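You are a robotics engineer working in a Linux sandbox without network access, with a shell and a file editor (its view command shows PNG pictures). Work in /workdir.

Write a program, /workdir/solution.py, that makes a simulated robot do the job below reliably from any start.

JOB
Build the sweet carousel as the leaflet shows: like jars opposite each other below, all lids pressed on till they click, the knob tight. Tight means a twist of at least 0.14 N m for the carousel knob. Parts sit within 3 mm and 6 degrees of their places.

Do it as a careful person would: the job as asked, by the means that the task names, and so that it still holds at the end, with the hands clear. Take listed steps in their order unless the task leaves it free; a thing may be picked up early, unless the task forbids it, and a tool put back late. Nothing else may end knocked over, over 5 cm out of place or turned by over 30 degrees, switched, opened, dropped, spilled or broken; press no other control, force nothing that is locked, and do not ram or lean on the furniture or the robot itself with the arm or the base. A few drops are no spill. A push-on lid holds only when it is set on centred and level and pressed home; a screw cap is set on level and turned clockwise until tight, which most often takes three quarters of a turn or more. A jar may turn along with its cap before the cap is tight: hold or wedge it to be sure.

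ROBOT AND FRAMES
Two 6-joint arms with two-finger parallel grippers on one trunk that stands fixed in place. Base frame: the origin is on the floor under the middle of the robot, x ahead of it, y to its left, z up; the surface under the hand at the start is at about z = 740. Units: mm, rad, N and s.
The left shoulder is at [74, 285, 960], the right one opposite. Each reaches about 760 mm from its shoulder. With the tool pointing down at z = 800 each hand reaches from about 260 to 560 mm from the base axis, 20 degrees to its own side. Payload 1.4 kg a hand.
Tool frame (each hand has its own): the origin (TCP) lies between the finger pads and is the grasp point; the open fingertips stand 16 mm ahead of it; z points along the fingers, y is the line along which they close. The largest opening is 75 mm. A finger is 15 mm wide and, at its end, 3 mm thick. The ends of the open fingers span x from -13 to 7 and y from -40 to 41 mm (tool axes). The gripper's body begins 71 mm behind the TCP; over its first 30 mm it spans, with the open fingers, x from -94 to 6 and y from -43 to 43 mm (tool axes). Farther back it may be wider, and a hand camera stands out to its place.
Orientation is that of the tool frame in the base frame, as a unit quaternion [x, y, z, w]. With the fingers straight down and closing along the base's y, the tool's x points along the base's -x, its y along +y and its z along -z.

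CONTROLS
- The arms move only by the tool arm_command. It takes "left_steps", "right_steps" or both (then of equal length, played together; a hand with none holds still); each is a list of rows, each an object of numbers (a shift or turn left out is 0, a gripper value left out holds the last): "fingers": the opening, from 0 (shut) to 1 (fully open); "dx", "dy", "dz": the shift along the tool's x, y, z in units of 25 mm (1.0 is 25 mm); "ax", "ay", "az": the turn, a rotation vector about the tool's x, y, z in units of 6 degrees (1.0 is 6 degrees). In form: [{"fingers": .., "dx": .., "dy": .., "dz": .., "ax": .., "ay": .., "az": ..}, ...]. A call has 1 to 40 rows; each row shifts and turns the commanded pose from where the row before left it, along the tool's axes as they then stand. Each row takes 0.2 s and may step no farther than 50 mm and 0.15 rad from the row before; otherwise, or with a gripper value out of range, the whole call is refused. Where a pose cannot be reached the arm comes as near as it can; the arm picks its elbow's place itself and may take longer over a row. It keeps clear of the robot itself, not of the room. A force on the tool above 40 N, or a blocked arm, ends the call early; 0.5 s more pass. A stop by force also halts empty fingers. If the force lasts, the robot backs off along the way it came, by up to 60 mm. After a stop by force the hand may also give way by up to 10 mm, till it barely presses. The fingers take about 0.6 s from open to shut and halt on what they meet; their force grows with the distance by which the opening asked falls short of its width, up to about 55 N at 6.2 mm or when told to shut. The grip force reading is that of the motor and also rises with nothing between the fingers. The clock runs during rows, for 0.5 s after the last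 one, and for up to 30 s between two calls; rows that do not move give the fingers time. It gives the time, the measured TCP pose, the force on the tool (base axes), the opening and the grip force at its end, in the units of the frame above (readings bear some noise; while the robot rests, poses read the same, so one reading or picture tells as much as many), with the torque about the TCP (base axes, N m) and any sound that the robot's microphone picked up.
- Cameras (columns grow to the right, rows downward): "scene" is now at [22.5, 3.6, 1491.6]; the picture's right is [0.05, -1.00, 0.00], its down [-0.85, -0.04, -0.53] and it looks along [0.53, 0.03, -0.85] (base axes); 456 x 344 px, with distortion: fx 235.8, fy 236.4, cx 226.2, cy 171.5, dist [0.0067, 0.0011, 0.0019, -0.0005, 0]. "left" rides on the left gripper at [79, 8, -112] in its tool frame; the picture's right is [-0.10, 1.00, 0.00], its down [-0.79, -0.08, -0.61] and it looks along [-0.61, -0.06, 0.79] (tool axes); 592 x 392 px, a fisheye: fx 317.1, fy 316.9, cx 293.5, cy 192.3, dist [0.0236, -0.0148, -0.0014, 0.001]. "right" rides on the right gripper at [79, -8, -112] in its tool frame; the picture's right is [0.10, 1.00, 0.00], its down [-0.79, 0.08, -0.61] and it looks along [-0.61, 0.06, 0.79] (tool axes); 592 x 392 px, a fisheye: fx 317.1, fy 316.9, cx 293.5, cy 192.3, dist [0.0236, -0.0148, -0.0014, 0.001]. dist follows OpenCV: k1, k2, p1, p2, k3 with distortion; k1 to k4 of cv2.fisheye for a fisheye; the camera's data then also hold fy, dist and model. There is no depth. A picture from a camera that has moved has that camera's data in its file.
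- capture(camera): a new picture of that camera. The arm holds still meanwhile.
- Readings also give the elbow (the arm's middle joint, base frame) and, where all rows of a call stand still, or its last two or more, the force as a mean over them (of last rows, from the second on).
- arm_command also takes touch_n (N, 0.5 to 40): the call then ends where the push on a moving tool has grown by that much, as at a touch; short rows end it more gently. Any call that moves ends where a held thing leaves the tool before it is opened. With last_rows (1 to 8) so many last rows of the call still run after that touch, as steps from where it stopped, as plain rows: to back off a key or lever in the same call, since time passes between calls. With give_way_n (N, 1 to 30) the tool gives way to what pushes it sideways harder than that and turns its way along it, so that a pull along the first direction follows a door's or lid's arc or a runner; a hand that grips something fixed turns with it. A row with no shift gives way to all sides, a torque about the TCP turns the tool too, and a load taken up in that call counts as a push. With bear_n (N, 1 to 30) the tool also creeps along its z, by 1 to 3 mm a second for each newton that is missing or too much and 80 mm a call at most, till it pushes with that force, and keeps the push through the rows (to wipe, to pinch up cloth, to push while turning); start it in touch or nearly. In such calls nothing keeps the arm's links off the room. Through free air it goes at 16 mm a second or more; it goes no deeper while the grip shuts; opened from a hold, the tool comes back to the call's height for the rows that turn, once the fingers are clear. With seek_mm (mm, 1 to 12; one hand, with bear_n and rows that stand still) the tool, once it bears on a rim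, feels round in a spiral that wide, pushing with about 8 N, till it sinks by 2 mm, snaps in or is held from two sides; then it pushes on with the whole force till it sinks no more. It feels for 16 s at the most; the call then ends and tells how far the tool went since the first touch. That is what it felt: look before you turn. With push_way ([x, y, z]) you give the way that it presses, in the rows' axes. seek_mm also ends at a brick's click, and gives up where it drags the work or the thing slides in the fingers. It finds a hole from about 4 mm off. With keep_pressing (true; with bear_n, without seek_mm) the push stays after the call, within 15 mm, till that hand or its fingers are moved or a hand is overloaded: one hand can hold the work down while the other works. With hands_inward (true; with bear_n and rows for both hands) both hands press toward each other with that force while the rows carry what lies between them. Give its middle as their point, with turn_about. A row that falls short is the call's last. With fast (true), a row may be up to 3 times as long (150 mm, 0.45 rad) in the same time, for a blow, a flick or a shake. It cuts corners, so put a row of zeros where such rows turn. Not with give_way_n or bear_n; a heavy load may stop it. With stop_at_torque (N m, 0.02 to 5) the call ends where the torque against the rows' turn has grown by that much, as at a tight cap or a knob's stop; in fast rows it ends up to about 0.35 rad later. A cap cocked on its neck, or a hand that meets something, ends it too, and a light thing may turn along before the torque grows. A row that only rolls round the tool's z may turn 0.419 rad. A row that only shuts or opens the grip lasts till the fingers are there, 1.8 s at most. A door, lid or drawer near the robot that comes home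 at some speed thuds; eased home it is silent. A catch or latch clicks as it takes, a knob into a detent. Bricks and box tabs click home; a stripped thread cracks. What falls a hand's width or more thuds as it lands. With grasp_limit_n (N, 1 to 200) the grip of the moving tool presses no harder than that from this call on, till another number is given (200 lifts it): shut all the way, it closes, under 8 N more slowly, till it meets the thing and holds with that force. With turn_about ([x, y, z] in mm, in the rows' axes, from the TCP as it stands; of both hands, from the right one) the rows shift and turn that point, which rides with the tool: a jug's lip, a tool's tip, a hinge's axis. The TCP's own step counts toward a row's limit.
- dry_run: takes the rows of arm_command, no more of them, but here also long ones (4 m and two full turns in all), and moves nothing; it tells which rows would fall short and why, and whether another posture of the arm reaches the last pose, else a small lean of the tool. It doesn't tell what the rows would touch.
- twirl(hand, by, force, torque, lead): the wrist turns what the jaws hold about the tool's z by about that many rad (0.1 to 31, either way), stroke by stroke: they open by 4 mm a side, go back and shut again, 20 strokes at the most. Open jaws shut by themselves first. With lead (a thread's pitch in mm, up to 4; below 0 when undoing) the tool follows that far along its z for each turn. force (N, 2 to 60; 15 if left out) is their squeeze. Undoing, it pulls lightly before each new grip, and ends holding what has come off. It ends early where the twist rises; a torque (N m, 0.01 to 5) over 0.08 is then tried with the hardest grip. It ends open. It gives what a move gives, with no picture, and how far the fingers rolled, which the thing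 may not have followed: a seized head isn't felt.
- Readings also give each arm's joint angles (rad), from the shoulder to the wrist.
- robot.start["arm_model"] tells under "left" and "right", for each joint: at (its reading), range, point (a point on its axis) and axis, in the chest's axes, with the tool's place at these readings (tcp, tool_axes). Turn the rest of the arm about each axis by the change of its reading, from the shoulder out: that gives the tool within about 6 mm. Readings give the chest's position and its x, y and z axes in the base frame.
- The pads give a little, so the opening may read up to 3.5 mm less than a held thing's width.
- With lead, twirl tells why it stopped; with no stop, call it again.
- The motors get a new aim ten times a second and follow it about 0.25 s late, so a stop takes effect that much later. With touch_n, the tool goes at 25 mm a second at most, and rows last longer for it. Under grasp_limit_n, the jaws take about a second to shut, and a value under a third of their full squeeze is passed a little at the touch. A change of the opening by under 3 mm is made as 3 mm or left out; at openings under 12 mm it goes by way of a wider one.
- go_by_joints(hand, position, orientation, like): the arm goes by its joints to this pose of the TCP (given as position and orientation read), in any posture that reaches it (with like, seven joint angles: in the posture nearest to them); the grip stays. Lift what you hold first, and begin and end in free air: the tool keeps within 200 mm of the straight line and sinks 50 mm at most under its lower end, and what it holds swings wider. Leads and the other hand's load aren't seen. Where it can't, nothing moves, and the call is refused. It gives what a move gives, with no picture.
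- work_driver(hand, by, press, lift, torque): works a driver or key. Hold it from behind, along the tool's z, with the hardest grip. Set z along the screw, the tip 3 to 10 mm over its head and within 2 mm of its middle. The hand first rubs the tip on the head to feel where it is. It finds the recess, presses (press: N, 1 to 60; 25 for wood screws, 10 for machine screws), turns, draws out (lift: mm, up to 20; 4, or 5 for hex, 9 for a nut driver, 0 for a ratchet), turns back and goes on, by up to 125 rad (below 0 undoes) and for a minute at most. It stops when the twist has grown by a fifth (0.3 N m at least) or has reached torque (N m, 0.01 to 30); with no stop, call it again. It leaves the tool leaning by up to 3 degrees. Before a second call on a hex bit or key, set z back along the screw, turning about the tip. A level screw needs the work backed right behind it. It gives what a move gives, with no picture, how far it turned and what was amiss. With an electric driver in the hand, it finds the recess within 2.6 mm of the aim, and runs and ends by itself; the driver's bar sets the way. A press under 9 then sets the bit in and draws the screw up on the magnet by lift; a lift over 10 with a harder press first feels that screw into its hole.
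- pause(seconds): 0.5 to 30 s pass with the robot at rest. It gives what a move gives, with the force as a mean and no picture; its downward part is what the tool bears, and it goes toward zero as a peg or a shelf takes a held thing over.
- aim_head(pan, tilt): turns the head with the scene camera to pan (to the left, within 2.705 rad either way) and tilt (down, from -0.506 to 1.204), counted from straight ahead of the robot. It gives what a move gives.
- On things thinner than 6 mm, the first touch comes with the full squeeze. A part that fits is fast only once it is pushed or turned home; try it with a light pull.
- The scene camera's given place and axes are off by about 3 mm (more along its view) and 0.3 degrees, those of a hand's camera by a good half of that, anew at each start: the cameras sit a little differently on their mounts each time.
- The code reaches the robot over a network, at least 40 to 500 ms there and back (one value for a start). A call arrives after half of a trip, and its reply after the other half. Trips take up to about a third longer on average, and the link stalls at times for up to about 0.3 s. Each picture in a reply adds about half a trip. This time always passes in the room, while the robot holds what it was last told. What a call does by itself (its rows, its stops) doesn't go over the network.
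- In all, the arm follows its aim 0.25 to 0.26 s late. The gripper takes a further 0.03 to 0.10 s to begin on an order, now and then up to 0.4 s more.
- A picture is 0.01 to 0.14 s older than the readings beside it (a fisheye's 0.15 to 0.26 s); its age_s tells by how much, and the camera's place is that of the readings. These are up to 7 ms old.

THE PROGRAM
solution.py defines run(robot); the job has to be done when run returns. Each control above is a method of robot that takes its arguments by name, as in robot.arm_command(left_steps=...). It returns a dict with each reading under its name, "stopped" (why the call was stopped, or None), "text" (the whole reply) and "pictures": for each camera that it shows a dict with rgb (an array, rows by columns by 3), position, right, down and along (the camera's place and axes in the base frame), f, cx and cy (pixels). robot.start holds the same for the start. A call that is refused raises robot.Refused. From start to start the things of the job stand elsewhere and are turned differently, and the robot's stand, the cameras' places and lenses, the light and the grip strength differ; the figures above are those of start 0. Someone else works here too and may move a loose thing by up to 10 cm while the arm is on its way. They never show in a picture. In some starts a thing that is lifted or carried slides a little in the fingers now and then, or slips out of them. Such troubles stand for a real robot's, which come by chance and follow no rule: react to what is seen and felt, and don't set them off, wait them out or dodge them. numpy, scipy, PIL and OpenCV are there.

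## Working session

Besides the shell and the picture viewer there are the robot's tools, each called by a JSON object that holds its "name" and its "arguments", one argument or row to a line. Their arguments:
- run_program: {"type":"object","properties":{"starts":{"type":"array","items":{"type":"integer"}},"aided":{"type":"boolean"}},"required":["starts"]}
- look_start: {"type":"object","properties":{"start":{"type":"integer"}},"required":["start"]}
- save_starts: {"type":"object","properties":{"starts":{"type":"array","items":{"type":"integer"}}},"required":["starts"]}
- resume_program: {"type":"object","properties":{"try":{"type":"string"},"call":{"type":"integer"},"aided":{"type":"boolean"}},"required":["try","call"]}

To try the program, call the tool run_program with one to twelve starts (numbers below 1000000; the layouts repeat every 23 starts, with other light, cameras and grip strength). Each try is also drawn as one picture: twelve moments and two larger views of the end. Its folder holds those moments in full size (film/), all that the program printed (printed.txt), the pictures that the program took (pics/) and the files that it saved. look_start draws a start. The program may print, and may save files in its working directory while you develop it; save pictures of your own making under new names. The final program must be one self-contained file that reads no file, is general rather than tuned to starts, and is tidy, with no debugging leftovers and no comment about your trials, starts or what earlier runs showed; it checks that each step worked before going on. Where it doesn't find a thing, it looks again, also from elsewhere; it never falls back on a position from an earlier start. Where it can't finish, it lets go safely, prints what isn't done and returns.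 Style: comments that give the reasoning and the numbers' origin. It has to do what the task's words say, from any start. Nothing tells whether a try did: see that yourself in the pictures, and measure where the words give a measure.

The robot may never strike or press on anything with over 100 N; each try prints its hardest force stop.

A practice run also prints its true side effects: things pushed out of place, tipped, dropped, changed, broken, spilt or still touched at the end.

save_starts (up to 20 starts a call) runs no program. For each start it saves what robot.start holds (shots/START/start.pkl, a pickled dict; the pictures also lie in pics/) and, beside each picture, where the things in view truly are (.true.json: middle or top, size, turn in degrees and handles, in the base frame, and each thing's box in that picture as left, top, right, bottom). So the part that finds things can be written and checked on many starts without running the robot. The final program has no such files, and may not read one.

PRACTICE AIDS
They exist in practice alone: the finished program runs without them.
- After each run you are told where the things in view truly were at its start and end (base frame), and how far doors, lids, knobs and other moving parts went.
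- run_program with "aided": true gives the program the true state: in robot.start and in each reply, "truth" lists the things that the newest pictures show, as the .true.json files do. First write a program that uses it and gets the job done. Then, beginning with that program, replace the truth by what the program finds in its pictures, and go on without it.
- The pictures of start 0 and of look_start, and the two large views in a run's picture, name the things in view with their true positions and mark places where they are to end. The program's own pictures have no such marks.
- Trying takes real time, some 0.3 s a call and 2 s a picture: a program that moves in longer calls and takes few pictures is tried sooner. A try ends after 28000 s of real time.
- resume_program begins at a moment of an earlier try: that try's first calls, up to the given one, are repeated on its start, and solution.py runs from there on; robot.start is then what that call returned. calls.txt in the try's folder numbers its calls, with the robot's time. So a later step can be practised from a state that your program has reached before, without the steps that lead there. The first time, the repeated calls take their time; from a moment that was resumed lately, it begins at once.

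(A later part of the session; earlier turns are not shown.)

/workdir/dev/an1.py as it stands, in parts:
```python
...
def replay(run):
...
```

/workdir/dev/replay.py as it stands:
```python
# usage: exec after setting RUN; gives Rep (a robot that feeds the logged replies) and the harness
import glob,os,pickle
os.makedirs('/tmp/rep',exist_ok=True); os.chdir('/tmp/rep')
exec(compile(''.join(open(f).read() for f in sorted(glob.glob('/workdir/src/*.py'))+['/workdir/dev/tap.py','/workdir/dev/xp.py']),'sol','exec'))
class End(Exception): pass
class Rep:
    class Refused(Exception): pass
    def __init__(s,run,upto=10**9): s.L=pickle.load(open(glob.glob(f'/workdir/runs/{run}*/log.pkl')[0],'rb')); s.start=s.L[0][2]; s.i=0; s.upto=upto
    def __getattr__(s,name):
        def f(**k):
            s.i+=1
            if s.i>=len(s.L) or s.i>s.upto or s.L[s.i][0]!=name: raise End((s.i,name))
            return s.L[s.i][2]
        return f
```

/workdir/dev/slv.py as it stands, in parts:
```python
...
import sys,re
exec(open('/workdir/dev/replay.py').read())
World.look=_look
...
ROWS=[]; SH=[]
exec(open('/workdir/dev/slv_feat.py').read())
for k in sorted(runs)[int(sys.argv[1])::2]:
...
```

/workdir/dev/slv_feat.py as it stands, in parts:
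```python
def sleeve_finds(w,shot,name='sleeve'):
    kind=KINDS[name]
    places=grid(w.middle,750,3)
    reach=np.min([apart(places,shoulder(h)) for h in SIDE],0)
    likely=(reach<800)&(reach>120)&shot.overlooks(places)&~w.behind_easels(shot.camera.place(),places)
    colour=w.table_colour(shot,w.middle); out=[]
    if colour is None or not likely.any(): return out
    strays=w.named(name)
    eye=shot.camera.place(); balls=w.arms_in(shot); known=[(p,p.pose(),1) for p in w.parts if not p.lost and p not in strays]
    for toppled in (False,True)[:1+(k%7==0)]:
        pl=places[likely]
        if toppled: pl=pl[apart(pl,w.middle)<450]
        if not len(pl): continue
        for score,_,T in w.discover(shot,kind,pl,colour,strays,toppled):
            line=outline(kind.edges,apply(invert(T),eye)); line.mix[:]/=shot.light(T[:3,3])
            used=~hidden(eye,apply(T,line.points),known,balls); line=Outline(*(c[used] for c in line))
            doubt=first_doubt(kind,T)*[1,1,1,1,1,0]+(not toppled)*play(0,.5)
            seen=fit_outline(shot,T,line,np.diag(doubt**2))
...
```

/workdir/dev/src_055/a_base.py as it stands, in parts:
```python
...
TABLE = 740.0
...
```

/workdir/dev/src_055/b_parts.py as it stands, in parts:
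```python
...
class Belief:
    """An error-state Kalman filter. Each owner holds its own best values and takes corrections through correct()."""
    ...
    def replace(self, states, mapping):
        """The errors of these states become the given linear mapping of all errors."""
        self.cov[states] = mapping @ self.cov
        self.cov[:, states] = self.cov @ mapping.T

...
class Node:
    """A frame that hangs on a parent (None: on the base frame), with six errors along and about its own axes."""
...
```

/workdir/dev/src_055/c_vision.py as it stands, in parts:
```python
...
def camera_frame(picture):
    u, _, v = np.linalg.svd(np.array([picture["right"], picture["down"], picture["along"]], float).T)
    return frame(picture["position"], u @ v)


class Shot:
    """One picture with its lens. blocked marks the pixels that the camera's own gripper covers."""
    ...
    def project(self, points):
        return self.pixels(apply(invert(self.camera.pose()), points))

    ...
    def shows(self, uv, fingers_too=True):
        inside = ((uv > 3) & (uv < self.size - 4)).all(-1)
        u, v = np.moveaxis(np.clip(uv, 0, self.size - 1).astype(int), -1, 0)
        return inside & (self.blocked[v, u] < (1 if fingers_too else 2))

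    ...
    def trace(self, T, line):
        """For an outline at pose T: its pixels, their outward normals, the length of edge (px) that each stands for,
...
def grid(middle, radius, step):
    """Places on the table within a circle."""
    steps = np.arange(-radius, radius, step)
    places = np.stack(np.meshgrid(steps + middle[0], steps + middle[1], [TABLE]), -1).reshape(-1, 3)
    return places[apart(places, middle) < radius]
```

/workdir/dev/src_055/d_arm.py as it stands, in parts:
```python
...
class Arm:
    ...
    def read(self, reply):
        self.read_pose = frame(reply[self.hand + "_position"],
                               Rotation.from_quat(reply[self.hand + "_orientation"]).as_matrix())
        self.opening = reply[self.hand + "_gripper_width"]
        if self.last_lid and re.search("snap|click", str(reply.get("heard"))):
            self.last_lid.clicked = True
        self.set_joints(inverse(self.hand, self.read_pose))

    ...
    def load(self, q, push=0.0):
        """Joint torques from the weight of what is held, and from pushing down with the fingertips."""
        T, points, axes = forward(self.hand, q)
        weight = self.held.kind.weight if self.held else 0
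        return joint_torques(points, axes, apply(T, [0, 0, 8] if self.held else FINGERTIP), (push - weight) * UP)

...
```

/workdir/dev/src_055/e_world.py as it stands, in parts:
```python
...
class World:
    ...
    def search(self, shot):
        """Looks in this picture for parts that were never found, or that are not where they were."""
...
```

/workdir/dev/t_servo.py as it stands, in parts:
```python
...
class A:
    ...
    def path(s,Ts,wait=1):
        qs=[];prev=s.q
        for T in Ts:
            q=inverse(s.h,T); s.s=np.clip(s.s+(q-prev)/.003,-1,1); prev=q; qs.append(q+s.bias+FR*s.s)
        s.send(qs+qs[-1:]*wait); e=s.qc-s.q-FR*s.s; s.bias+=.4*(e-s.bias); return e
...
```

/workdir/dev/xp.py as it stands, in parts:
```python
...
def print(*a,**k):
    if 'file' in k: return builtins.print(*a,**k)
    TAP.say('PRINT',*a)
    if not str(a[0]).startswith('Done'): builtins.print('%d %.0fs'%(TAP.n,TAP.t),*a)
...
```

```bash
cd /workdir && sleep 270; tail -qn 1 v/slv0.txt v/slv1.txt; pgrep -f dev/slv.py; cat > dev/slv2.py <<'EOF'
import pickle,numpy as np,cv2
np.set_printoptions(precision=2,suppress=True,linewidth=200)
R=[];S=[]
for i in (0,1):
    a,b=pickle.load(open(f'/workdir/v/slv_{i}.pkl','rb')); R+=a; S+=b
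print('starts',len({r['k'] for r in R}))
for cam in ('scene','hand'):
    for real in (1,0):
        for top in (0,1):
            x=[r for r in R if (r['cam']=='scene')==(cam=='scene') and bool(r['real'])==bool(real) and r['toppled']==bool(top) and not(top and r['onreal'])]
            if x: print(cam,'real' if real else 'phantom','lying' if top else 'standing',len(x),'share',np.percentile([r['share'] for r in x],[0,5,25,50,75,100]),'score',np.percentile([r['score'] for r in x],[0,5,25,50,75,100]))
for r in R:
    if not r['real'] and not(r['toppled'] and r['onreal']): print(r['k'],r['n'],r['cam'],int(r['toppled']),r['place'][:2].round(),'sc %.2f sh %.2f len %.0f'%(r['score'],r['share'],r['length']),np.array(r['per']),np.array(r['ext']))
print('shares of real parts in hand pictures')
for name in sorted({s[3] for s in S}):
    x=[s for s in S if s[3]==name and s[4] and s[2]!='scene' and s[6]>30]
    best={}
    for s in x: best[s[0]]=max(best.get(s[0],0),s[5])
    print(name,len(x),np.percentile([s[5] for s in x],[1,5,10,25,50]),'best per start',np.percentile(list(best.values()),[0,2,10,50]),'unreal',[(s[0],s[1],s[2][0],round(s[5],2)) for s in S if s[3]==name and not s[4] and s[5]>0][:12])
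EOF
python dev/slv2.py
```

```text
125 198 3798
124 231 3732
18026
18028
starts 97
scene real standing 76 share [0.84 0.9  0.93 0.95 0.97 1.  ] score [1.79 1.9  2.06 2.23 2.34 2.46]
scene phantom standing 58 share [0.54 0.56 0.61 0.67 0.75 0.92] score [1.33 1.41 1.51 1.6  1.66 1.93]
scene phantom lying 60 share [0.52 0.61 0.68 0.77 0.83 1.  ] score [1.34 1.36 1.43 1.53 1.62 1.85]
hand real standing 145 share [0.58 0.71 0.86 0.91 0.95 1.  ] score [1.39 1.66 1.98 2.3  2.39 2.48]
hand phantom standing 23 share [0.51 0.51 0.58 0.62 0.66 0.72] score [1.25 1.27 1.36 1.43 1.51 1.77]
hand phantom lying 67 share [0.34 0.57 0.62 0.68 0.75 0.97] score [1.06 1.15 1.24 1.33 1.39 1.68]
0 3 scene 1 [ 689. -109.] sc 1.52 sh 0.77 len 11 [ nan  nan 0.72 1.   0.83] [0. 1. 1. 1.]
0 3 scene 1 [ 689. -110.] sc 1.63 sh 0.88 len 11 [ nan  nan 0.84 1.   1.  ] [0.5 1.  1.  0. ]
0 3 scene 1 [ 726. -330.] sc 1.49 sh 0.79 len 14 [ nan  nan 0.83 0.62 0.56] [1.   0.25 1.   0.  ]
0 3 scene 1 [773. -66.] sc 1.35 sh 0.63 len 11 [ nan  nan 0.77 0.57 0.25] [0.   0.75 1.   1.  ]
0 7 left 1 [ 715. -297.] sc 1.22 sh 0.57 len 19 [ nan  nan 0.53 1.   0.38] [0.5  0.75 0.5  0.25]
3 10 right 0 [ 623. -267.] sc 1.38 sh 0.52 len 60 [0.6 1.  0.2 0.  0.2] [0.   0.5  0.5  0.25]
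8 3 scene 0 [311. -76.] sc 1.63 sh 0.70 len 39 [0.76 0.79 0.4  0.   0.89] [0. 0. 0. 1.]
14 3 scene 1 [ 226. -318.] sc 1.59 sh 0.79 len 13 [ nan  nan 0.87 0.62 0.67] [1.   0.   1.   0.25]
14 3 scene 1 [ 523. -458.] sc 1.63 sh 0.84 len 8 [ nan  nan 0.9  0.75 0.44] [1.   0.75 0.75 0.5 ]
14 3 scene 1 [ 692. -361.] sc 1.62 sh 0.79 len 10 [ nan  nan 0.83 0.38 1.  ] [1.   0.75 1.   1.  ]
14 3 scene 1 [691. -90.] sc 1.59 sh 0.87 len 8 [ nan  nan 0.84 1.   1.  ] [0.75 1.   1.   0.25]
14 7 left 1 [ 690. -351.] sc 1.48 sh 0.84 len 13 [ nan  nan 0.83  nan 0.88] [0.75 1.   0.25 1.  ]
14 7 left 1 [ 689. -368.] sc 1.40 sh 0.77 len 15 [ nan  nan 0.81  nan 0.67] [0.25 0.75 1.   0.5 ]
14 12 right 1 [ 690. -297.] sc 1.13 sh 0.63 len 31 [ nan  nan 0.67  nan 0.62] [0. 1. 0. 0.]
14 12 right 1 [ 649. -324.] sc 1.37 sh 0.80 len 32 [ nan  nan 0.96 1.   0.25] [1.   0.25 0.5  1.  ]
22 3 scene 0 [184. 334.] sc 1.66 sh 0.64 len 41 [0.65 0.71 0.63 0.   0.56] [0.25 0.   0.25 1.  ]
22 3 scene 0 [182. 297.] sc 1.70 sh 0.76 len 41 [0.65 0.93 0.58 0.   0.56] [0.   0.   0.25 0.75]
22 12 right 0 [603. -84.] sc 1.42 sh 0.60 len 87 [0.41 0.71 0.89  nan 0.33] [0.25 0.5  0.   0.5 ]
45 3 scene 0 [312. 110.] sc 1.93 sh 0.92 len 34 [1.   1.   0.5  0.67 1.  ] [0.25 0.75 1.   1.  ]
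45 3 scene 0 [185. 303.] sc 1.66 sh 0.76 len 36 [0.76 0.86 0.57 0.   0.89] [0.   0.   0.25 0.75]
45 3 scene 0 [267. -27.] sc 1.72 sh 0.82 len 36 [0.88 0.86 0.63 0.83 0.43] [0.75 0.   1.   0.25]
45 3 scene 0 [ 182. -309.] sc 1.55 sh 0.58 len 45 [0.59 0.57 0.78 1.   0.44] [0.   1.   0.5  0.25]
45 3 scene 0 [187. 359.] sc 1.51 sh 0.74 len 36 [0.82 0.79 0.61 0.   0.67] [1.   0.   0.25 1.  ]
45 5 left 0 [568. 129.] sc 1.54 sh 0.64 len 97 [0.82 0.79 0.17 0.25 0.89] [0.   0.   0.75 1.  ]
49 3 scene 1 [ 223. -249.] sc 1.57 sh 0.74 len 18 [ nan  nan 0.73 0.88 0.56] [0.25 0.5  0.75 0.25]
49 3 scene 1 [670. -50.] sc 1.70 sh 0.90 len 13 [ nan  nan 0.87 1.   1.  ] [0.75 1.   1.   1.  ]
49 3 scene 1 [ 667. -282.] sc 1.66 sh 0.94 len 9 [ nan  nan 1.   0.33 0.88] [1. 1. 1. 1.]
49 3 scene 1 [ 699. -314.] sc 1.40 sh 0.65 len 13 [ nan  nan 0.7  0.25 0.75] [0.5  1.   0.75 0.75]
49 3 scene 1 [743.  30.] sc 1.62 sh 0.79 len 13 [ nan  nan 0.73 0.88 0.89] [0.25 0.5  1.   1.  ]
49 3 scene 1 [ 667. -169.] sc 1.37 sh 0.61 len 7 [ nan  nan 0.59  nan 0.78] [0.5  1.   0.75 0.25]
49 6 left 1 [ 601. -378.] sc 1.32 sh 0.65 len 17 [ nan  nan 0.72 1.   0.25] [0.75 1.   1.   1.  ]
49 11 right 1 [ 698. -321.] sc 1.23 sh 0.57 len 35 [ nan  nan 0.6  0.38 0.56] [0.5  1.   0.25 1.  ]
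49 13 right 1 [666. 194.] sc 1.23 sh 0.63 len 28 [ nan  nan 0.7  0.12 0.62] [0.5  0.75 0.25 0.5 ]
51 3 scene 0 [-27. 518.] sc 1.66 sh 0.61 len 51 [0.58 0.79 0.29  nan 0.5 ] [0.   0.   0.75 0.  ]
59 3 scene 0 [ 182. -241.] sc 1.57 sh 0.61 len 36 [0.47 0.93 0.5  0.   0.33] [0.   1.   1.   0.25]
59 8 left 0 [587. 160.] sc 1.62 sh 0.59 len 127 [0.71 0.79 0.2  0.   0.78] [0.   0.25 0.75 0.5 ]
62 11 right 0 [ 686. -165.] sc 1.25 sh 0.60 len 76 [0.57 0.64 0.52  nan 0.71] [0.5 0.5 0.5 0.5]
64 3 scene 0 [ 253. -282.] sc 1.42 sh 0.62 len 39 [0.71 0.43 0.63 0.33 0.67] [0.75 1.   1.   0.75]
66 3 scene 0 [ 189. -238.] sc 1.35 sh 0.55 len 36 [0.47 0.79 0.76 1.   0.44] [0. 1. 0. 1.]
70 3 scene 1 [ 512. -359.] sc 1.67 sh 0.85 len 5 [ nan  nan 1.   0.33 1.  ] [0.25 1.   1.   0.75]
70 3 scene 1 [790. -61.] sc 1.85 sh 1.00 len 11 [nan nan  1.  1.  1.] [1.   0.25 1.   1.  ]
70 6 left 1 [551. 240.] sc 1.35 sh 0.66 len 98 [0.76 0.79 0.23 0.   0.62] [0.   0.   0.25 1.  ]
70 11 right 1 [ 580. -131.] sc 1.29 sh 0.66 len 27 [ nan  nan 0.69 1.   0.12] [1.   1.   1.   0.75]
70 13 right 1 [755. -25.] sc 1.59 sh 0.87 len 30 [ nan  nan 1.   0.   0.88] [1.   1.   0.5  0.25]
70 13 right 1 [755. -26.] sc 1.68 sh 0.87 len 31 [ nan  nan 1.   0.88 0.12] [0.25 0.5  1.   1.  ]
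70 13 right 1 [764. -50.] sc 1.27 sh 0.67 len 30 [ nan  nan 0.7  0.14 0.88] [1.   0.25 0.   0.  ]
78 3 scene 0 [ 207. -198.] sc 1.38 sh 0.60 len 40 [0.71 0.36 0.77 0.5  0.71] [1.  1.  1.  0.5]
78 3 scene 0 [ 362. -456.] sc 1.33 sh 0.62 len 38 [0.65 0.71 0.63 0.38 0.56] [1.   0.   1.   0.25]
80 3 scene 0 [181.   6.] sc 1.80 sh 0.75 len 35 [0.82 0.71 0.5   nan 0.57] [0. 0. 1. 1.]
80 3 scene 0 [ 181. -192.] sc 1.59 sh 0.60 len 43 [0.65 0.71 0.35  nan 0.5 ] [0.  1.  1.  0.5]
82 3 scene 0 [180. 293.] sc 1.62 sh 0.67 len 36 [0.65 0.71 0.69  nan 0.78] [0.  0.  0.5 1. ]
84 3 scene 1 [ 755. -297.] sc 1.58 sh 0.80 len 8 [ nan  nan 0.8  1.   0.62] [0.5 0.  1.  0. ]
84 3 scene 1 [ 724. -260.] sc 1.67 sh 0.89 len 10 [ nan  nan 0.93 0.5  0.89] [1.   1.   0.25 0.75]
84 3 scene 1 [728.  90.] sc 1.62 sh 0.81 len 9 [ nan  nan 0.9  0.62 0.5 ] [0.5 1.  1.  1. ]
84 3 scene 1 [ 725. -262.] sc 1.62 sh 0.76 len 10 [ nan  nan 0.7  1.   0.62] [1. 1. 1. 1.]
84 3 scene 1 [654.  26.] sc 1.53 sh 0.62 len 6 [ nan  nan 0.62 1.   0.5 ] [0.75 1.   0.75 0.5 ]
84 3 scene 1 [ 775. -303.] sc 1.43 sh 0.66 len 8 [ nan  nan 0.87 0.25 0.38] [1.   0.25 1.   0.5 ]
84 6 left 1 [728.  83.] sc 1.35 sh 0.73 len 33 [ nan  nan 0.67 1.   0.88] [0.25 0.   1.   0.5 ]
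84 6 left 1 [727.  81.] sc 1.40 sh 0.73 len 33 [ nan  nan 0.63 0.88 1.  ] [0.25 1.   0.25 0.25]
84 8 left 1 [ 756. -313.] sc 1.44 sh 0.75 len 9 [ nan  nan 0.78  nan 0.71] [0.5  0.75 1.   1.  ]
84 8 left 1 [728. -49.] sc 1.23 sh 0.66 len 32 [ nan  nan 0.7  0.5  0.75] [0.5  0.5  0.75 0.5 ]
84 8 left 1 [729.  82.] sc 1.31 sh 0.61 len 36 [nan nan 0.6 1.  0.2] [0.25 0.25 0.75 0.  ]
84 11 right 0 [ 678. -150.] sc 1.43 sh 0.51 len 37 [0.57 0.6  0.38  nan 0.67] [0.25 0.75 1.   0.  ]
84 11 right 1 [ 724. -262.] sc 1.27 sh 0.61 len 37 [ nan  nan 0.63 0.12 0.88] [1.   0.   0.   0.75]
84 11 right 1 [ 724. -263.] sc 1.21 sh 0.61 len 37 [ nan  nan 0.63 0.88 0.11] [0.75 0.   0.   1.  ]
84 13 right 1 [819. 211.] sc 1.20 sh 0.60 len 21 [ nan  nan 0.73 0.14 0.62] [1. 0. 1. 1.]
84 13 right 1 [727.  76.] sc 1.38 sh 0.70 len 33 [ nan  nan 0.77 0.25 0.75] [0.75 1.   0.75 0.25]
86 3 scene 0 [ 205. -194.] sc 1.57 sh 0.62 len 38 [0.53 0.79 0.7  0.83 0.5 ] [1.   0.25 1.   1.  ]
98 3 scene 1 [ 731. -301.] sc 1.53 sh 0.74 len 10 [ nan  nan 0.73 0.5  0.78] [0.   0.75 0.75 1.  ]
98 3 scene 1 [ 737. -224.] sc 1.38 sh 0.71 len 10 [ nan  nan 0.8  0.12 0.83] [0.75 1.   0.75 0.75]
98 3 scene 1 [ 735. -234.] sc 1.47 sh 0.76 len 9 [ nan  nan 0.78 0.   0.5 ] [0.5 1.  1.  1. ]
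98 3 scene 1 [ 266. -266.] sc 1.55 sh 0.74 len 16 [ nan  nan 0.7  1.   0.78] [1.   0.5  0.25 0.  ]
98 3 scene 1 [740.  43.] sc 1.66 sh 0.87 len 12 [ nan  nan 0.9  1.   0.62] [0.5 1.  1.  0. ]
98 6 left 1 [ 575. -408.] sc 1.41 sh 0.73 len 15 [ nan  nan 0.72 1.   0.6 ] [0.5 0.  1.  0. ]
100 3 scene 0 [178. 199.] sc 1.79 sh 0.74 len 31 [0.64 1.   0.69  nan 0.43] [0.   0.   0.75 0.75]
100 3 scene 0 [177.  82.] sc 1.84 sh 0.75 len 31 [0.79 0.64 0.73  nan 0.71] [0.  0.  0.  0.5]
100 3 scene 0 [179. 248.] sc 1.88 sh 0.90 len 33 [0.88 0.86 0.81  nan 0.88] [1.   0.   0.25 1.  ]
104 11 right 0 [ 684. -210.] sc 1.42 sh 0.59 len 93 [0.41 0.71 0.6  0.5  0.44] [0.   0.   1.   0.75]
113 3 scene 0 [234. -72.] sc 1.65 sh 0.80 len 40 [0.76 0.93 0.7  0.83 0.71] [1.   1.   0.75 1.  ]
113 3 scene 0 [180. 279.] sc 1.60 sh 0.68 len 41 [0.65 0.79 0.69 0.   0.67] [1.  0.  0.5 0.5]
113 11 right 0 [ 616. -288.] sc 1.35 sh 0.58 len 91 [0.35 0.93 0.53 0.75 0.33] [0.  0.  0.5 0.5]
117 13 right 0 [586. -29.] sc 1.29 sh 0.51 len 77 [0.47 0.71 0.62  nan 0.22] [0.5 0.5 0.  0. ]
119 3 scene 1 [ 620. -302.] sc 1.71 sh 0.96 len 11 [ nan  nan 1.   0.75 1.  ] [1. 1. 1. 1.]
119 8 left 1 [ 615. -228.] sc 1.38 sh 0.68 len 73 [0.76 0.64 0.5  0.   1.  ] [0.75 0.75 0.75 0.75]
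119 11 right 1 [ 606. -360.] sc 1.22 sh 0.59 len 26 [ nan  nan 0.71  nan 0.25] [0.75 0.5  1.   0.75]
119 13 right 1 [617. 163.] sc 1.29 sh 0.61 len 26 [ nan  nan 0.69 1.   0.25] [0.75 0.5  0.25 1.  ]
123 3 scene 0 [176. 269.] sc 1.52 sh 0.58 len 28 [0.46 0.79 0.73  nan 0.5 ] [0. 0. 1. 1.]
9 3 scene 0 [ 184. -245.] sc 1.41 sh 0.58 len 49 [0.53 0.57 0.86 0.5  0.33] [0.   1.   0.25 1.  ]
9 7 left 0 [ 644. -148.] sc 1.37 sh 0.65 len 48 [0.62 0.86 0.25  nan 1.  ] [0.25 0.   0.5  1.  ]
13 3 scene 0 [ 183. -238.] sc 1.55 sh 0.57 len 40 [0.47 0.93 0.58 0.   0.11] [0.   0.75 1.   0.  ]
13 3 scene 0 [ 183. -308.] sc 1.61 sh 0.66 len 42 [0.71 0.57 0.58 1.   0.67] [0.  1.  0.5 0.5]
19 3 scene 0 [ 208. -168.] sc 1.46 sh 0.65 len 47 [0.65 0.64 0.7  0.   1.  ] [1.   0.   1.   0.75]
19 3 scene 0 [ 301. -105.] sc 1.74 sh 0.80 len 43 [0.82 0.86 0.6  0.33 0.78] [0. 1. 1. 1.]
21 3 scene 1 [ 643. -409.] sc 1.35 sh 0.68 len 11 [ nan  nan 0.73 0.5  0.62] [0.75 1.   1.   0.75]
21 3 scene 1 [ 643. -344.] sc 1.41 sh 0.66 len 12 [ nan  nan 0.73 0.5  0.38] [1.  1.  1.  0.5]
21 3 scene 1 [ 449. -339.] sc 1.44 sh 0.76 len 9 [ nan  nan 0.82  nan 0.62] [0.75 0.75 1.   1.  ]
21 5 left 1 [ 642. -402.] sc 1.36 sh 0.59 len 19 [ nan  nan 0.67 0.29 0.62] [1.  0.5 0.5 0.5]
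21 7 left 1 [ 640. -324.] sc 1.32 sh 0.56 len 16 [ nan  nan 0.77 0.33 0.38] [1.  0.5 1.  1. ]
21 7 left 1 [807.  58.] sc 1.58 sh 0.86 len 26 [nan nan  1. nan  0.] [0.5 0.5 0.5 1. ]
21 7 left 1 [ 640. -353.] sc 1.33 sh 0.74 len 15 [ nan  nan 0.72 1.   1.  ] [0.5 1.  1.  0. ]
21 7 left 1 [724.  72.] sc 1.59 sh 0.97 len 28 [ nan  nan 1.    nan 0.75] [0.75 1.   0.25 0.  ]
21 10 right 0 [ 623. -289.] sc 1.28 sh 0.58 len 96 [0.41 0.86 0.6  0.62 0.33] [0.  0.  0.5 1. ]
21 10 right 1 [ 638. -304.] sc 1.15 sh 0.64 len 37 [ nan  nan 0.73 0.   0.62] [1.  0.  1.  0.5]
21 10 right 1 [ 636. -277.] sc 1.15 sh 0.66 len 37 [ nan  nan 0.67 0.5  0.75] [0.25 1.   0.   1.  ]
28 3 scene 0 [377. 109.] sc 1.68 sh 0.65 len 41 [0.59 0.93 0.5  0.17 0.67] [0.  0.  0.  0.5]
28 3 scene 1 [ 743. -316.] sc 1.43 sh 0.66 len 11 [ nan  nan 0.71 0.38 0.78] [1.   1.   1.   0.75]
28 3 scene 1 [ 267. -228.] sc 1.47 sh 0.72 len 17 [ nan  nan 0.77 0.5  0.67] [1.   0.25 0.5  0.5 ]
28 3 scene 1 [ 739. -244.] sc 1.38 sh 0.68 len 13 [ nan  nan 0.77 0.5  0.56] [1.   1.   1.   0.75]
28 3 scene 1 [ 744. -358.] sc 1.45 sh 0.79 len 13 [ nan  nan 0.83 0.38 0.75] [0.75 1.   0.5  0.75]
28 3 scene 1 [720.  28.] sc 1.55 sh 0.77 len 13 [ nan  nan 0.77 1.   0.56] [1.   1.   1.   0.75]
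28 3 scene 1 [ 738. -216.] sc 1.51 sh 0.77 len 13 [ nan  nan 0.8  0.88 0.56] [1.  0.  1.  0.5]
28 10 right 1 [ 742. -317.] sc 1.27 sh 0.69 len 17 [nan nan 0.6 nan 1. ] [0.75 0.5  0.75 0.5 ]
28 12 right 1 [ 697. -231.] sc 1.41 sh 0.80 len 37 [ nan  nan 0.93 1.   0.  ] [0.5 0.5 0.  1. ]
28 12 right 1 [718.  22.] sc 1.33 sh 0.68 len 28 [ nan  nan 0.8  0.   0.75] [0. 1. 1. 1.]
28 12 right 1 [817. 113.] sc 1.29 sh 0.69 len 12 [ nan  nan 1.   0.25 0.62] [1. 1. 1. 0.]
37 3 scene 0 [ 211. -289.] sc 1.65 sh 0.65 len 49 [0.71 0.57 0.7  0.33 0.78] [1.   0.   1.   0.75]
37 3 scene 0 [ 187. -344.] sc 1.43 sh 0.62 len 48 [0.59 0.71 0.83 0.5  0.78] [0. 1. 0. 1.]
37 10 right 0 [ 637. -309.] sc 1.44 sh 0.65 len 60 [0.7  0.7  0.43 0.25 1.  ] [1. 0. 1. 0.]
44 3 scene 0 [239. -74.] sc 1.68 sh 0.77 len 38 [0.76 0.93 0.67 0.5  0.86] [0.5 0.5 0.5 1. ]
44 3 scene 0 [211. -83.] sc 1.61 sh 0.73 len 39 [0.82 0.64 0.37 0.67 0.86] [1.   0.   0.5  0.75]
46 3 scene 0 [ 215. -295.] sc 1.55 sh 0.56 len 43 [0.47 0.64 0.71 0.   0.78] [1.   0.25 1.   1.  ]
52 3 scene 0 [ 254. -215.] sc 1.47 sh 0.72 len 38 [0.82 0.57 0.7  0.5  0.78] [0.5  1.   0.25 0.75]
63 3 scene 1 [769. 189.] sc 1.53 sh 0.78 len 9 [ nan  nan 0.77 0.33 1.  ] [1. 1. 1. 1.]
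63 3 scene 1 [813. 196.] sc 1.63 sh 0.84 len 11 [ nan  nan 0.9  0.75 0.75] [1.  0.5 1.  1. ]
63 3 scene 1 [791. 196.] sc 1.48 sh 0.80 len 10 [ nan  nan 0.83 0.33 0.88] [1.  1.  1.  0.5]
63 3 scene 1 [738. 196.] sc 1.39 sh 0.94 len 8 [ nan  nan 0.89 1.   0.88] [1. 1. 1. 1.]
63 6 left 1 [676. 170.] sc 1.32 sh 0.61 len 30 [ nan  nan 0.6  0.   0.75] [0.75 0.75 0.   0.25]
63 6 left 1 [ 496. -330.] sc 1.57 sh 0.78 len 23 [ nan  nan 1.   0.38 0.62] [1.  1.  1.  0.5]
63 8 left 0 [647. -51.] sc 1.47 sh 0.72 len 61 [0.65 1.   0.6   nan 0.89] [1.   1.   0.5  0.75]
63 8 left 1 [ 672. -136.] sc 1.39 sh 0.73 len 16 [nan nan 0.7 nan 1. ] [0.5 0.5 0.5 1. ]
63 8 left 1 [ 496. -323.] sc 1.58 sh 0.70 len 24 [ nan  nan 1.   0.25 0.38] [1.   1.   1.   0.75]
63 11 right 1 [ 819. -299.] sc 1.39 sh 0.75 len 30 [ nan  nan 0.83 0.14 1.  ] [0.25 0.5  0.   0.25]
63 11 right 1 [ 719. -299.] sc 1.50 sh 0.83 len 35 [ nan  nan 0.93 0.25 0.88] [1. 1. 0. 1.]
63 11 right 1 [ 719. -298.] sc 1.54 sh 0.83 len 35 [ nan  nan 0.93 0.88 0.25] [1. 0. 1. 1.]
63 13 right 1 [683. 114.] sc 1.34 sh 0.68 len 33 [ nan  nan 0.77 0.25 0.75] [0.25 1.   1.   1.  ]
63 13 right 1 [683. 115.] sc 1.38 sh 0.42 len 79 [0.24 0.21 0.73 0.86 0.38] [1. 1. 1. 0.]
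65 3 scene 0 [ 215. -173.] sc 1.54 sh 0.55 len 44 [0.53 0.57 0.87 0.17 0.71] [1.   0.   1.   0.25]
65 8 left 0 [655. -53.] sc 1.45 sh 0.63 len 81 [0.76 0.71 0.35 0.43 0.67] [0.75 0.   0.75 0.75]
67 3 scene 0 [183. 224.] sc 1.61 sh 0.65 len 45 [0.65 0.86 0.55 0.   0.57] [0.75 0.   0.5  1.  ]
67 3 scene 0 [183. 154.] sc 1.61 sh 0.54 len 44 [0.53 0.64 0.48 0.   0.43] [0.   0.   0.25 1.  ]
67 3 scene 0 [184. 281.] sc 1.47 sh 0.59 len 47 [0.59 0.57 0.62 0.   0.78] [1.   0.   0.   0.75]
67 13 right 0 [ 595. -262.] sc 1.71 sh 0.55 len 136 [0.65 0.57 0.5  0.29 0.56] [0.   0.   0.5  0.25]
69 3 scene 0 [ 326. -336.] sc 1.50 sh 0.58 len 39 [0.47 1.   0.5  0.25 0.56] [1.  0.  0.5 1. ]
69 3 scene 0 [ 224. -160.] sc 1.51 sh 0.73 len 38 [0.88 0.57 0.47 0.33 0.86] [1.   0.   0.75 0.75]
77 3 scene 0 [184. 307.] sc 1.81 sh 0.82 len 35 [0.71 1.   0.7  0.   0.89] [0.75 0.   0.75 1.  ]
77 3 scene 0 [ 185. -307.] sc 1.53 sh 0.56 len 39 [0.53 0.5  0.57 0.5  0.44] [0.   0.75 1.   0.25]
77 3 scene 1 [ 637. -246.] sc 1.41 sh 0.66 len 11 [ nan  nan 0.7  0.29 0.71] [0.75 0.5  1.   1.  ]
77 3 scene 1 [ 638. -289.] sc 1.56 sh 0.74 len 11 [ nan  nan 0.87 0.62 0.25] [1. 1. 1. 1.]
77 3 scene 1 [ 622. -248.] sc 1.57 sh 0.77 len 11 [ nan  nan 0.81 0.57 0.89] [0.5  1.   0.25 1.  ]
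77 6 left 1 [ 450. -355.] sc 1.46 sh 0.81 len 19 [ nan  nan 1.   0.33 0.38] [0.   1.   1.   0.75]
77 6 left 1 [ 391. -372.] sc 1.26 sh 0.63 len 17 [ nan  nan 0.4  1.   0.71] [0.   0.   1.   0.25]
77 8 left 1 [630. -19.] sc 1.46 sh 0.61 len 76 [0.65 0.   0.73 0.   0.75] [0.5  0.75 0.5  0.5 ]
77 11 right 1 [ 599. -274.] sc 1.24 sh 0.79 len 25 [ nan  nan 0.95  nan 0.25] [0.75 0.75 1.   1.  ]
77 11 right 1 [ 599. -296.] sc 1.24 sh 0.81 len 35 [ nan  nan 0.93 1.   0.12] [1.   1.   0.75 0.75]
77 13 right 1 [575. 347.] sc 1.27 sh 0.57 len 18 [ nan  nan 0.75 0.   1.  ] [1.   0.   1.   0.25]
83 3 scene 0 [ 207. -277.] sc 1.57 sh 0.77 len 38 [0.82 0.79 0.43 0.83 0.78] [0.   0.75 0.75 1.  ]
91 3 scene 0 [305. 106.] sc 1.80 sh 0.92 len 34 [1.   0.86 0.6  0.67 1.  ] [1. 0. 1. 1.]
91 3 scene 0 [177. 326.] sc 1.71 sh 0.73 len 29 [0.62 1.   0.6   nan 0.5 ] [1.  0.  0.5 1. ]
91 3 scene 1 [ 602. -213.] sc 1.54 sh 0.76 len 9 [ nan  nan 0.68 0.86 1.  ] [1.   0.75 1.   1.  ]
91 3 scene 1 [624. 135.] sc 1.42 sh 0.63 len 11 [ nan  nan 0.57 0.38 1.  ] [0.75 0.   1.   0.75]
91 3 scene 1 [620. 134.] sc 1.36 sh 0.52 len 11 [ nan  nan 0.47 0.88 0.62] [1. 1. 0. 1.]
91 3 scene 1 [826. 235.] sc 1.77 sh 0.96 len 10 [ nan  nan 1.   1.   0.75] [0. 0. 1. 1.]
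91 3 scene 1 [627. -98.] sc 1.55 sh 0.85 len 9 [ nan  nan 0.83 0.75 1.  ] [0.25 0.   0.75 1.  ]
91 6 left 1 [625. 133.] sc 1.33 sh 0.63 len 34 [ nan  nan 0.63 1.   0.25] [0.25 0.25 0.75 0.  ]
91 6 left 1 [625. 132.] sc 1.37 sh 0.62 len 34 [ nan  nan 0.63 0.25 1.  ] [0.   0.75 0.25 0.25]
91 8 left 1 [ 311. -281.] sc 1.39 sh 0.60 len 20 [ nan  nan 0.39 0.88 0.75] [0.25 0.   0.75 0.  ]
91 8 left 1 [ 294. -290.] sc 1.30 sh 0.60 len 18 [ nan  nan 0.65 1.   0.5 ] [0.25 0.   0.   0.5 ]
99 3 scene 0 [233.  39.] sc 1.45 sh 0.70 len 39 [0.76 0.79 0.23 0.67 0.57] [0. 0. 1. 1.]
99 3 scene 0 [ 181. -174.] sc 1.56 sh 0.74 len 38 [0.76 0.86 0.44  nan 0.71] [0.   0.   0.75 0.25]
101 3 scene 0 [ 202. -168.] sc 1.57 sh 0.74 len 47 [0.82 0.71 0.43 0.83 0.71] [1. 0. 1. 1.]
101 3 scene 0 [ 186. -335.] sc 1.61 sh 0.66 len 51 [0.59 1.   0.35 1.   0.33] [0.   1.   0.75 0.  ]
101 13 right 0 [636.  -1.] sc 1.44 sh 0.66 len 123 [0.76 0.57 0.45  nan 0.78] [0.75 0.5  1.   0.25]
103 3 scene 0 [187. 310.] sc 1.45 sh 0.57 len 39 [0.47 0.86 0.32 0.5  0.33] [0.5  0.   0.75 1.  ]
103 3 scene 0 [183.  11.] sc 1.55 sh 0.70 len 46 [0.82 0.64 0.46  nan 0.14] [0.   0.   1.   0.25]
103 3 scene 0 [181. 267.] sc 1.47 sh 0.74 len 38 [0.65 1.   0.18  nan 0.62] [0.   0.   0.25 0.25]
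105 3 scene 0 [ 181. -172.] sc 1.60 sh 0.70 len 38 [0.65 0.71 0.72  nan 0.71] [0. 1. 1. 0.]
105 3 scene 0 [180. 360.] sc 1.61 sh 0.79 len 33 [0.76 0.86 0.75 0.   1.  ] [1.   0.   0.75 0.5 ]
105 3 scene 1 [ 500. -101.] sc 1.65 sh 0.83 len 10 [ nan  nan 0.96 0.5  0.67] [1.   0.5  0.75 0.75]
105 3 scene 1 [ 635. -177.] sc 1.59 sh 0.74 len 12 [ nan  nan 0.77 1.   0.5 ] [0.5  0.   0.75 1.  ]
105 3 scene 1 [794. 242.] sc 1.53 sh 0.81 len 8 [ nan  nan 0.77 0.88 1.  ] [1.   0.75 1.   1.  ]
105 3 scene 1 [ 639. -102.] sc 1.43 sh 0.68 len 11 [ nan  nan 0.73 0.38 0.62] [1. 1. 1. 1.]
105 3 scene 1 [758. 238.] sc 1.52 sh 0.77 len 8 [ nan  nan 0.77 0.75 0.75] [0.25 1.   1.   0.5 ]
105 8 left 1 [648. 136.] sc 1.34 sh 0.69 len 35 [ nan  nan 0.67  nan 0.75] [0.75 0.   1.   0.  ]
110 8 left 0 [659. -45.] sc 1.77 sh 0.68 len 77 [0.77 0.86 0.27 0.33 0.71] [0.5 0.  0.5 1. ]
110 8 left 0 [ 678. -204.] sc 1.60 sh 0.62 len 81 [0.65 1.   0.33 0.   0.67] [0.   0.25 1.   0.75]
112 3 scene 1 [ 786. -349.] sc 1.43 sh 0.61 len 11 [ nan  nan 0.63 0.38 0.75] [1.   0.75 1.   0.5 ]
112 3 scene 1 [ 721. -173.] sc 1.72 sh 0.92 len 9 [ nan  nan 1.   1.   0.62] [0.5 1.  1.  1. ]
112 3 scene 1 [ 775. -293.] sc 1.34 sh 0.61 len 12 [ nan  nan 0.63 0.5  0.75] [0.5  1.   0.75 1.  ]
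112 3 scene 1 [ 774. -337.] sc 1.40 sh 0.62 len 12 [ nan  nan 0.63 0.62 0.75] [1.  0.5 0.  1. ]
112 3 scene 1 [702.  -6.] sc 1.56 sh 0.75 len 9 [ nan  nan 0.84 0.   0.38] [0.75 1.   1.   0.25]
112 3 scene 1 [710. -10.] sc 1.40 sh 0.69 len 11 [ nan  nan 0.64 1.   0.57] [1.   1.   1.   0.75]
112 6 left 1 [ 521. -463.] sc 1.39 sh 0.71 len 12 [ nan  nan 0.97 0.   0.29] [0.25 0.5  1.   1.  ]
112 8 left 0 [ 694. -165.] sc 1.42 sh 0.70 len 57 [0.71 0.86 0.5   nan 0.89] [0.25 0.5  0.5  0.75]
112 8 left 1 [ 781. -336.] sc 1.38 sh 0.68 len 20 [ nan  nan 0.77 0.43 0.62] [1.   0.5  0.75 1.  ]
112 8 left 1 [ 774. -293.] sc 1.38 sh 0.75 len 19 [ nan  nan 0.76 1.   0.75] [1.  1.  1.  0.5]
112 8 left 1 [ 778. -233.] sc 1.33 sh 0.62 len 10 [ nan  nan 0.5   nan 0.75] [0.75 0.75 0.5  1.  ]
112 11 right 0 [ 710. -231.] sc 1.54 sh 0.68 len 66 [0.64 0.86 0.55 0.   1.  ] [0.5 0.5 0.  1. ]
112 11 right 0 [ 742. -230.] sc 1.29 sh 0.59 len 59 [0.5  1.   0.48 0.12 0.2 ] [0.25 0.5  1.   1.  ]
112 11 right 1 [ 785. -347.] sc 1.25 sh 0.71 len 32 [ nan  nan 0.8  0.12 0.75] [1.   0.25 0.   0.25]
112 11 right 1 [ 763. -244.] sc 1.22 sh 0.68 len 28 [ nan  nan 0.66  nan 0.75] [0.   0.   1.   0.75]
112 11 right 1 [ 779. -322.] sc 1.17 sh 0.72 len 32 [ nan  nan 0.83 0.75 0.12] [1.   0.   1.   0.25]
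112 13 right 1 [ 775. -277.] sc 1.12 sh 0.34 len 68 [0.17 0.36 0.48 0.57 0.67] [1.   1.   0.75 0.5 ]
112 13 right 1 [ 760. -219.] sc 1.06 sh 0.62 len 26 [ nan  nan 0.71 0.75 0.12] [0.75 0.25 1.   0.  ]
112 13 right 1 [ 784. -344.] sc 1.18 sh 0.64 len 30 [ nan  nan 0.7  0.38 0.62] [1.   0.   0.   0.25]
116 11 right 0 [ 521. -171.] sc 1.44 sh 0.66 len 81 [0.71 0.86 0.4  0.5  0.78] [0.  0.  1.  0.5]
120 3 scene 0 [-26. 519.] sc 1.53 sh 0.62 len 56 [0.65 0.71 0.35  nan 0.33] [0.25 0.25 0.25 0.  ]
122 3 scene 0 [230.  38.] sc 1.72 sh 0.83 len 34 [0.88 0.93 0.7  0.   0.86] [0. 0. 1. 1.]
124 8 left 0 [ 641. -126.] sc 1.27 sh 0.66 len 55 [0.59 0.86 0.67  nan 0.67] [0.5  0.25 0.75 0.75]
shares of real parts in hand pictures
blue lid 806 [0.83 0.92 0.94 1.   1.  ] best per start [1. 1. 1. 1.] unreal []
foot 393 [0.68 0.76 0.8  0.86 0.93] best per start [0.78 0.81 0.94 1.  ] unreal []
grape jar 553 [0.86 0.91 0.93 0.95 0.97] best per start [0.95 0.97 0.97 1.  ] unreal []
knob 247 [0.78 0.85 0.88 0.91 0.95] best per start [0.77 0.86 0.92 1.  ] unreal [(99, 6, 'l', np.float64(0.92)), (99, 11, 'r', np.float64(0.77))]
large tier 249 [0.67 0.75 0.78 0.81 0.89] best per start [0.79 0.85 0.95 0.99] unreal []
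lemon jar 561 [0.87 0.92 0.93 0.95 0.97] best per start [0.95 0.96 0.97 1.  ] unreal []
mint jar 797 [0.77 0.88 0.9  0.93 0.95] best per start [0.95 0.96 0.97 1.  ] unreal [(125, 3, 's', np.float64(0.57))]
sleeve 216 [0.56 0.63 0.7  0.81 0.89] best per start [0.59 0.67 0.79 0.93] unreal [(66, 3, 's', np.float64(0.55)), (66, 8, 'l', np.float64(0.73)), (80, 3, 's', np.float64(0.75)), (86, 3, 's', np.float64(0.61)), (104, 11, 'r', np.float64(0.56)), (123, 3, 's', np.float64(0.58)), (37, 3, 's', np.float64(0.65)), (83, 3, 's', np.float64(0.57))]
small tier 285 [0.67 0.77 0.84 0.9  0.94] best per start [0.92 0.92 0.95 0.99] unreal []
washer 247 [0.71 0.75 0.77 0.83 0.93] best per start [0.77 0.79 0.89 0.98] unreal [(47, 11, 'r', np.float64(0.46)), (116, 3, 's', np.float64(0.66)), (116, 11, 'r', np.float64(0.52)), (116, 13, 'r', np.float64(0.55))]
white lid 1152 [0.56 0.63 0.67 0.76 0.87] best per start [0.91 0.94 0.98 1.  ] unreal [(46, 3, 's', np.float64(0.82)), (46, 6, 'l', np.float64(0.55)), (46, 8, 'l', np.float64(0.64)), (116, 3, 's', np.float64(0.74))]
```

```bash
cd /workdir && pgrep -f dev/slv.py; cat > dev/slv3.py <<'EOF'
# pictures in which the sleeve truly lies
import glob,pickle,numpy as np,os,re
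out=[]
for d in sorted(glob.glob('/workdir/runs/0[2-9]*_start*')):
    if not os.path.exists(d+'/log.pkl') or not os.path.exists(d+'/trace.txt'): continue
    tx=open(d+'/trace.txt').read()
    if not re.search(r'(stand_up|lose) ss0',tx) and not d.endswith('056_start130'): continue
    try: L=pickle.load(open(d+'/log.pkl','rb'))
    except Exception as e: continue
    n=0
    for i,(name,k,r) in enumerate(L):
        if name!='capture': continue
        t=[t for t in r.get('truth') or [] if t['name']=='spindle sleeve' and t['tilt']>80 and t['centre'][2]<760]
        if t: out.append((d.split('/')[-1],i,k['camera'],r['pictures'][k['camera']],t[0])); n+=1
    if n: print(d.split('/')[-1],n,end='; ',flush=True)
pickle.dump(out,open('/workdir/v/lying.pkl','wb'))
EOF
time python dev/slv3.py
```

```text
18026
18028
042_start0 26; 042_start11 11; 042_start45 11; 050_start72 9; 056_start130 166; 056_start139 13; 
real	0m4.378s
user	0m1.172s
sys	0m0.853s
```

```bash
cd /workdir && cat > dev/slv4.py <<'EOF'
# real lying sleeves: finds near the truth
import sys,re
exec(open('/workdir/dev/replay.py').read())
World.look=_look
class Stub:
    def __init__(s,start): s.start=start
D=pickle.load(open('/workdir/v/lying.pkl','rb'))
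D=[d for i,d in enumerate(D) if 'start130' not in d[0] or i%3==0]
L=pickle.load(open('/workdir/v/sv_000.pkl','rb'))[0]
w=World(Stub(L[0][2])); w.arms_in=lambda shot:np.zeros((0,4))
src=open('/workdir/dev/slv_feat.py').read().replace('grid(w.middle,750,3)','grid(w.middle,45,3)').replace('(False,True)[:1+(k%7==0)]','(True,)').replace('(reach<800)&(reach>120)&','')
exec(src); R=[]; miss=[]
for run,i,cam,pic,t in D:
    shot=Shot(pic,Node(Belief(),None,camera_frame(pic),np.zeros(6))); c=np.array(t['centre'],float)
    if not shot.shows(shot.project(c[None]))[0]: continue
    w.middle=np.r_[c[:2],TABLE]
    f=sorted(sleeve_finds(w,shot),key=lambda f:-f['score'])
    if f: R.append(dict(f[0],k=run,n=i,cam=cam))
    else: miss.append((run[-3:],i,cam[0]))
builtins.print(len(R),'missed',len(miss),miss)
pickle.dump(R,open('/workdir/v/slv_lying.pkl','wb'))
EOF
OMP_NUM_THREADS=1 python dev/slv4.py; cat > dev/slv5.py <<'EOF'
import pickle,numpy as np,cv2
R=[]
for i in (0,1): R+=pickle.load(open(f'/workdir/v/slv_{i}.pkl','rb'))[0]
Ly=pickle.load(open('/workdir/v/slv_lying.pkl','rb'))
rng=np.random.default_rng(0)
def pick(x,n): return [x[i] for i in rng.permutation(len(x))[:n]]
rows=[pick([r for r in R if r['real'] and r['cam']=='scene'],12),pick([r for r in R if r['real'] and r['cam']!='scene'],12),
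 pick([r for r in Ly if r['cam']=='scene'],12),pick([r for r in Ly if r['cam']!='scene'],12),pick([r for r in Ly if r['cam']!='scene'],12),
 pick([r for r in R if not r['onreal'] and not r['toppled'] and r['cam']=='scene'],12),pick([r for r in R if not r['onreal'] and not r['toppled'] and r['cam']!='scene'],12),
 pick([r for r in R if not r['onreal'] and r['toppled'] and r['cam']=='scene'],12),pick([r for r in R if not r['onreal'] and r['toppled'] and r['cam']!='scene'],12)]
im=np.zeros((len(rows)*98,12*98,3),np.uint8)
for i,row in enumerate(rows):
    for j,r in enumerate(row):
        c=r['crop'][...,::-1].copy(); cv2.putText(c,'%.2f'%r['share'],(2,12),0,.4,(0,0,255),1); im[i*98:i*98+96,j*98:j*98+96]=c
cv2.imwrite('/workdir/v/a.png',im)
EOF
python dev/slv5.py
```

```text
29 missed 52 [('rt0', 132, 's'), ('rt0', 137, 's'), ('rt0', 142, 's'), ('rt0', 147, 's'), ('rt0', 189, 's'), ('rt0', 200, 'r'), ('rt0', 205, 's'), ('t11', 143, 'l'), ('t11', 145, 'l'), ('t11', 150, 'l'), ('t11', 152, 'l'), ('t11', 154, 'l'), ('t11', 157, 'l'), ('t11', 159, 'l'), ('t45', 159, 'l'), ('t45', 161, 'l'), ('t45', 163, 'l'), ('t72', 122, 'l'), ('t72', 124, 'l'), ('t72', 130, 'l'), ('t72', 135, 'l'), ('t72', 138, 'r'), ('t72', 142, 'r'), ('130', 26, 'l'), ('130', 61, 'l'), ('130', 119, 'r'), ('130', 143, 'l'), ('130', 171, 'r'), ('130', 177, 'l'), ('130', 183, 'l'), ('130', 189, 'l'), ('130', 223, 's'), ('130', 236, 'r'), ('130', 263, 'l'), ('130', 270, 'l'), ('130', 276, 'l'), ('130', 289, 'r'), ('130', 313, 'r'), ('130', 325, 's'), ('130', 332, 'l'), ('130', 347, 'r'), ('130', 381, 'l'), ('130', 387, 's'), ('130', 413, 'r'), ('130', 427, 'l'), ('130', 434, 'l'), ('130', 440, 'l'), ('130', 453, 'r'), ('139', 293, 'l'), ('139', 300, 'r'), ('139', 302, 'r'), ('139', 304, 'r')]
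```

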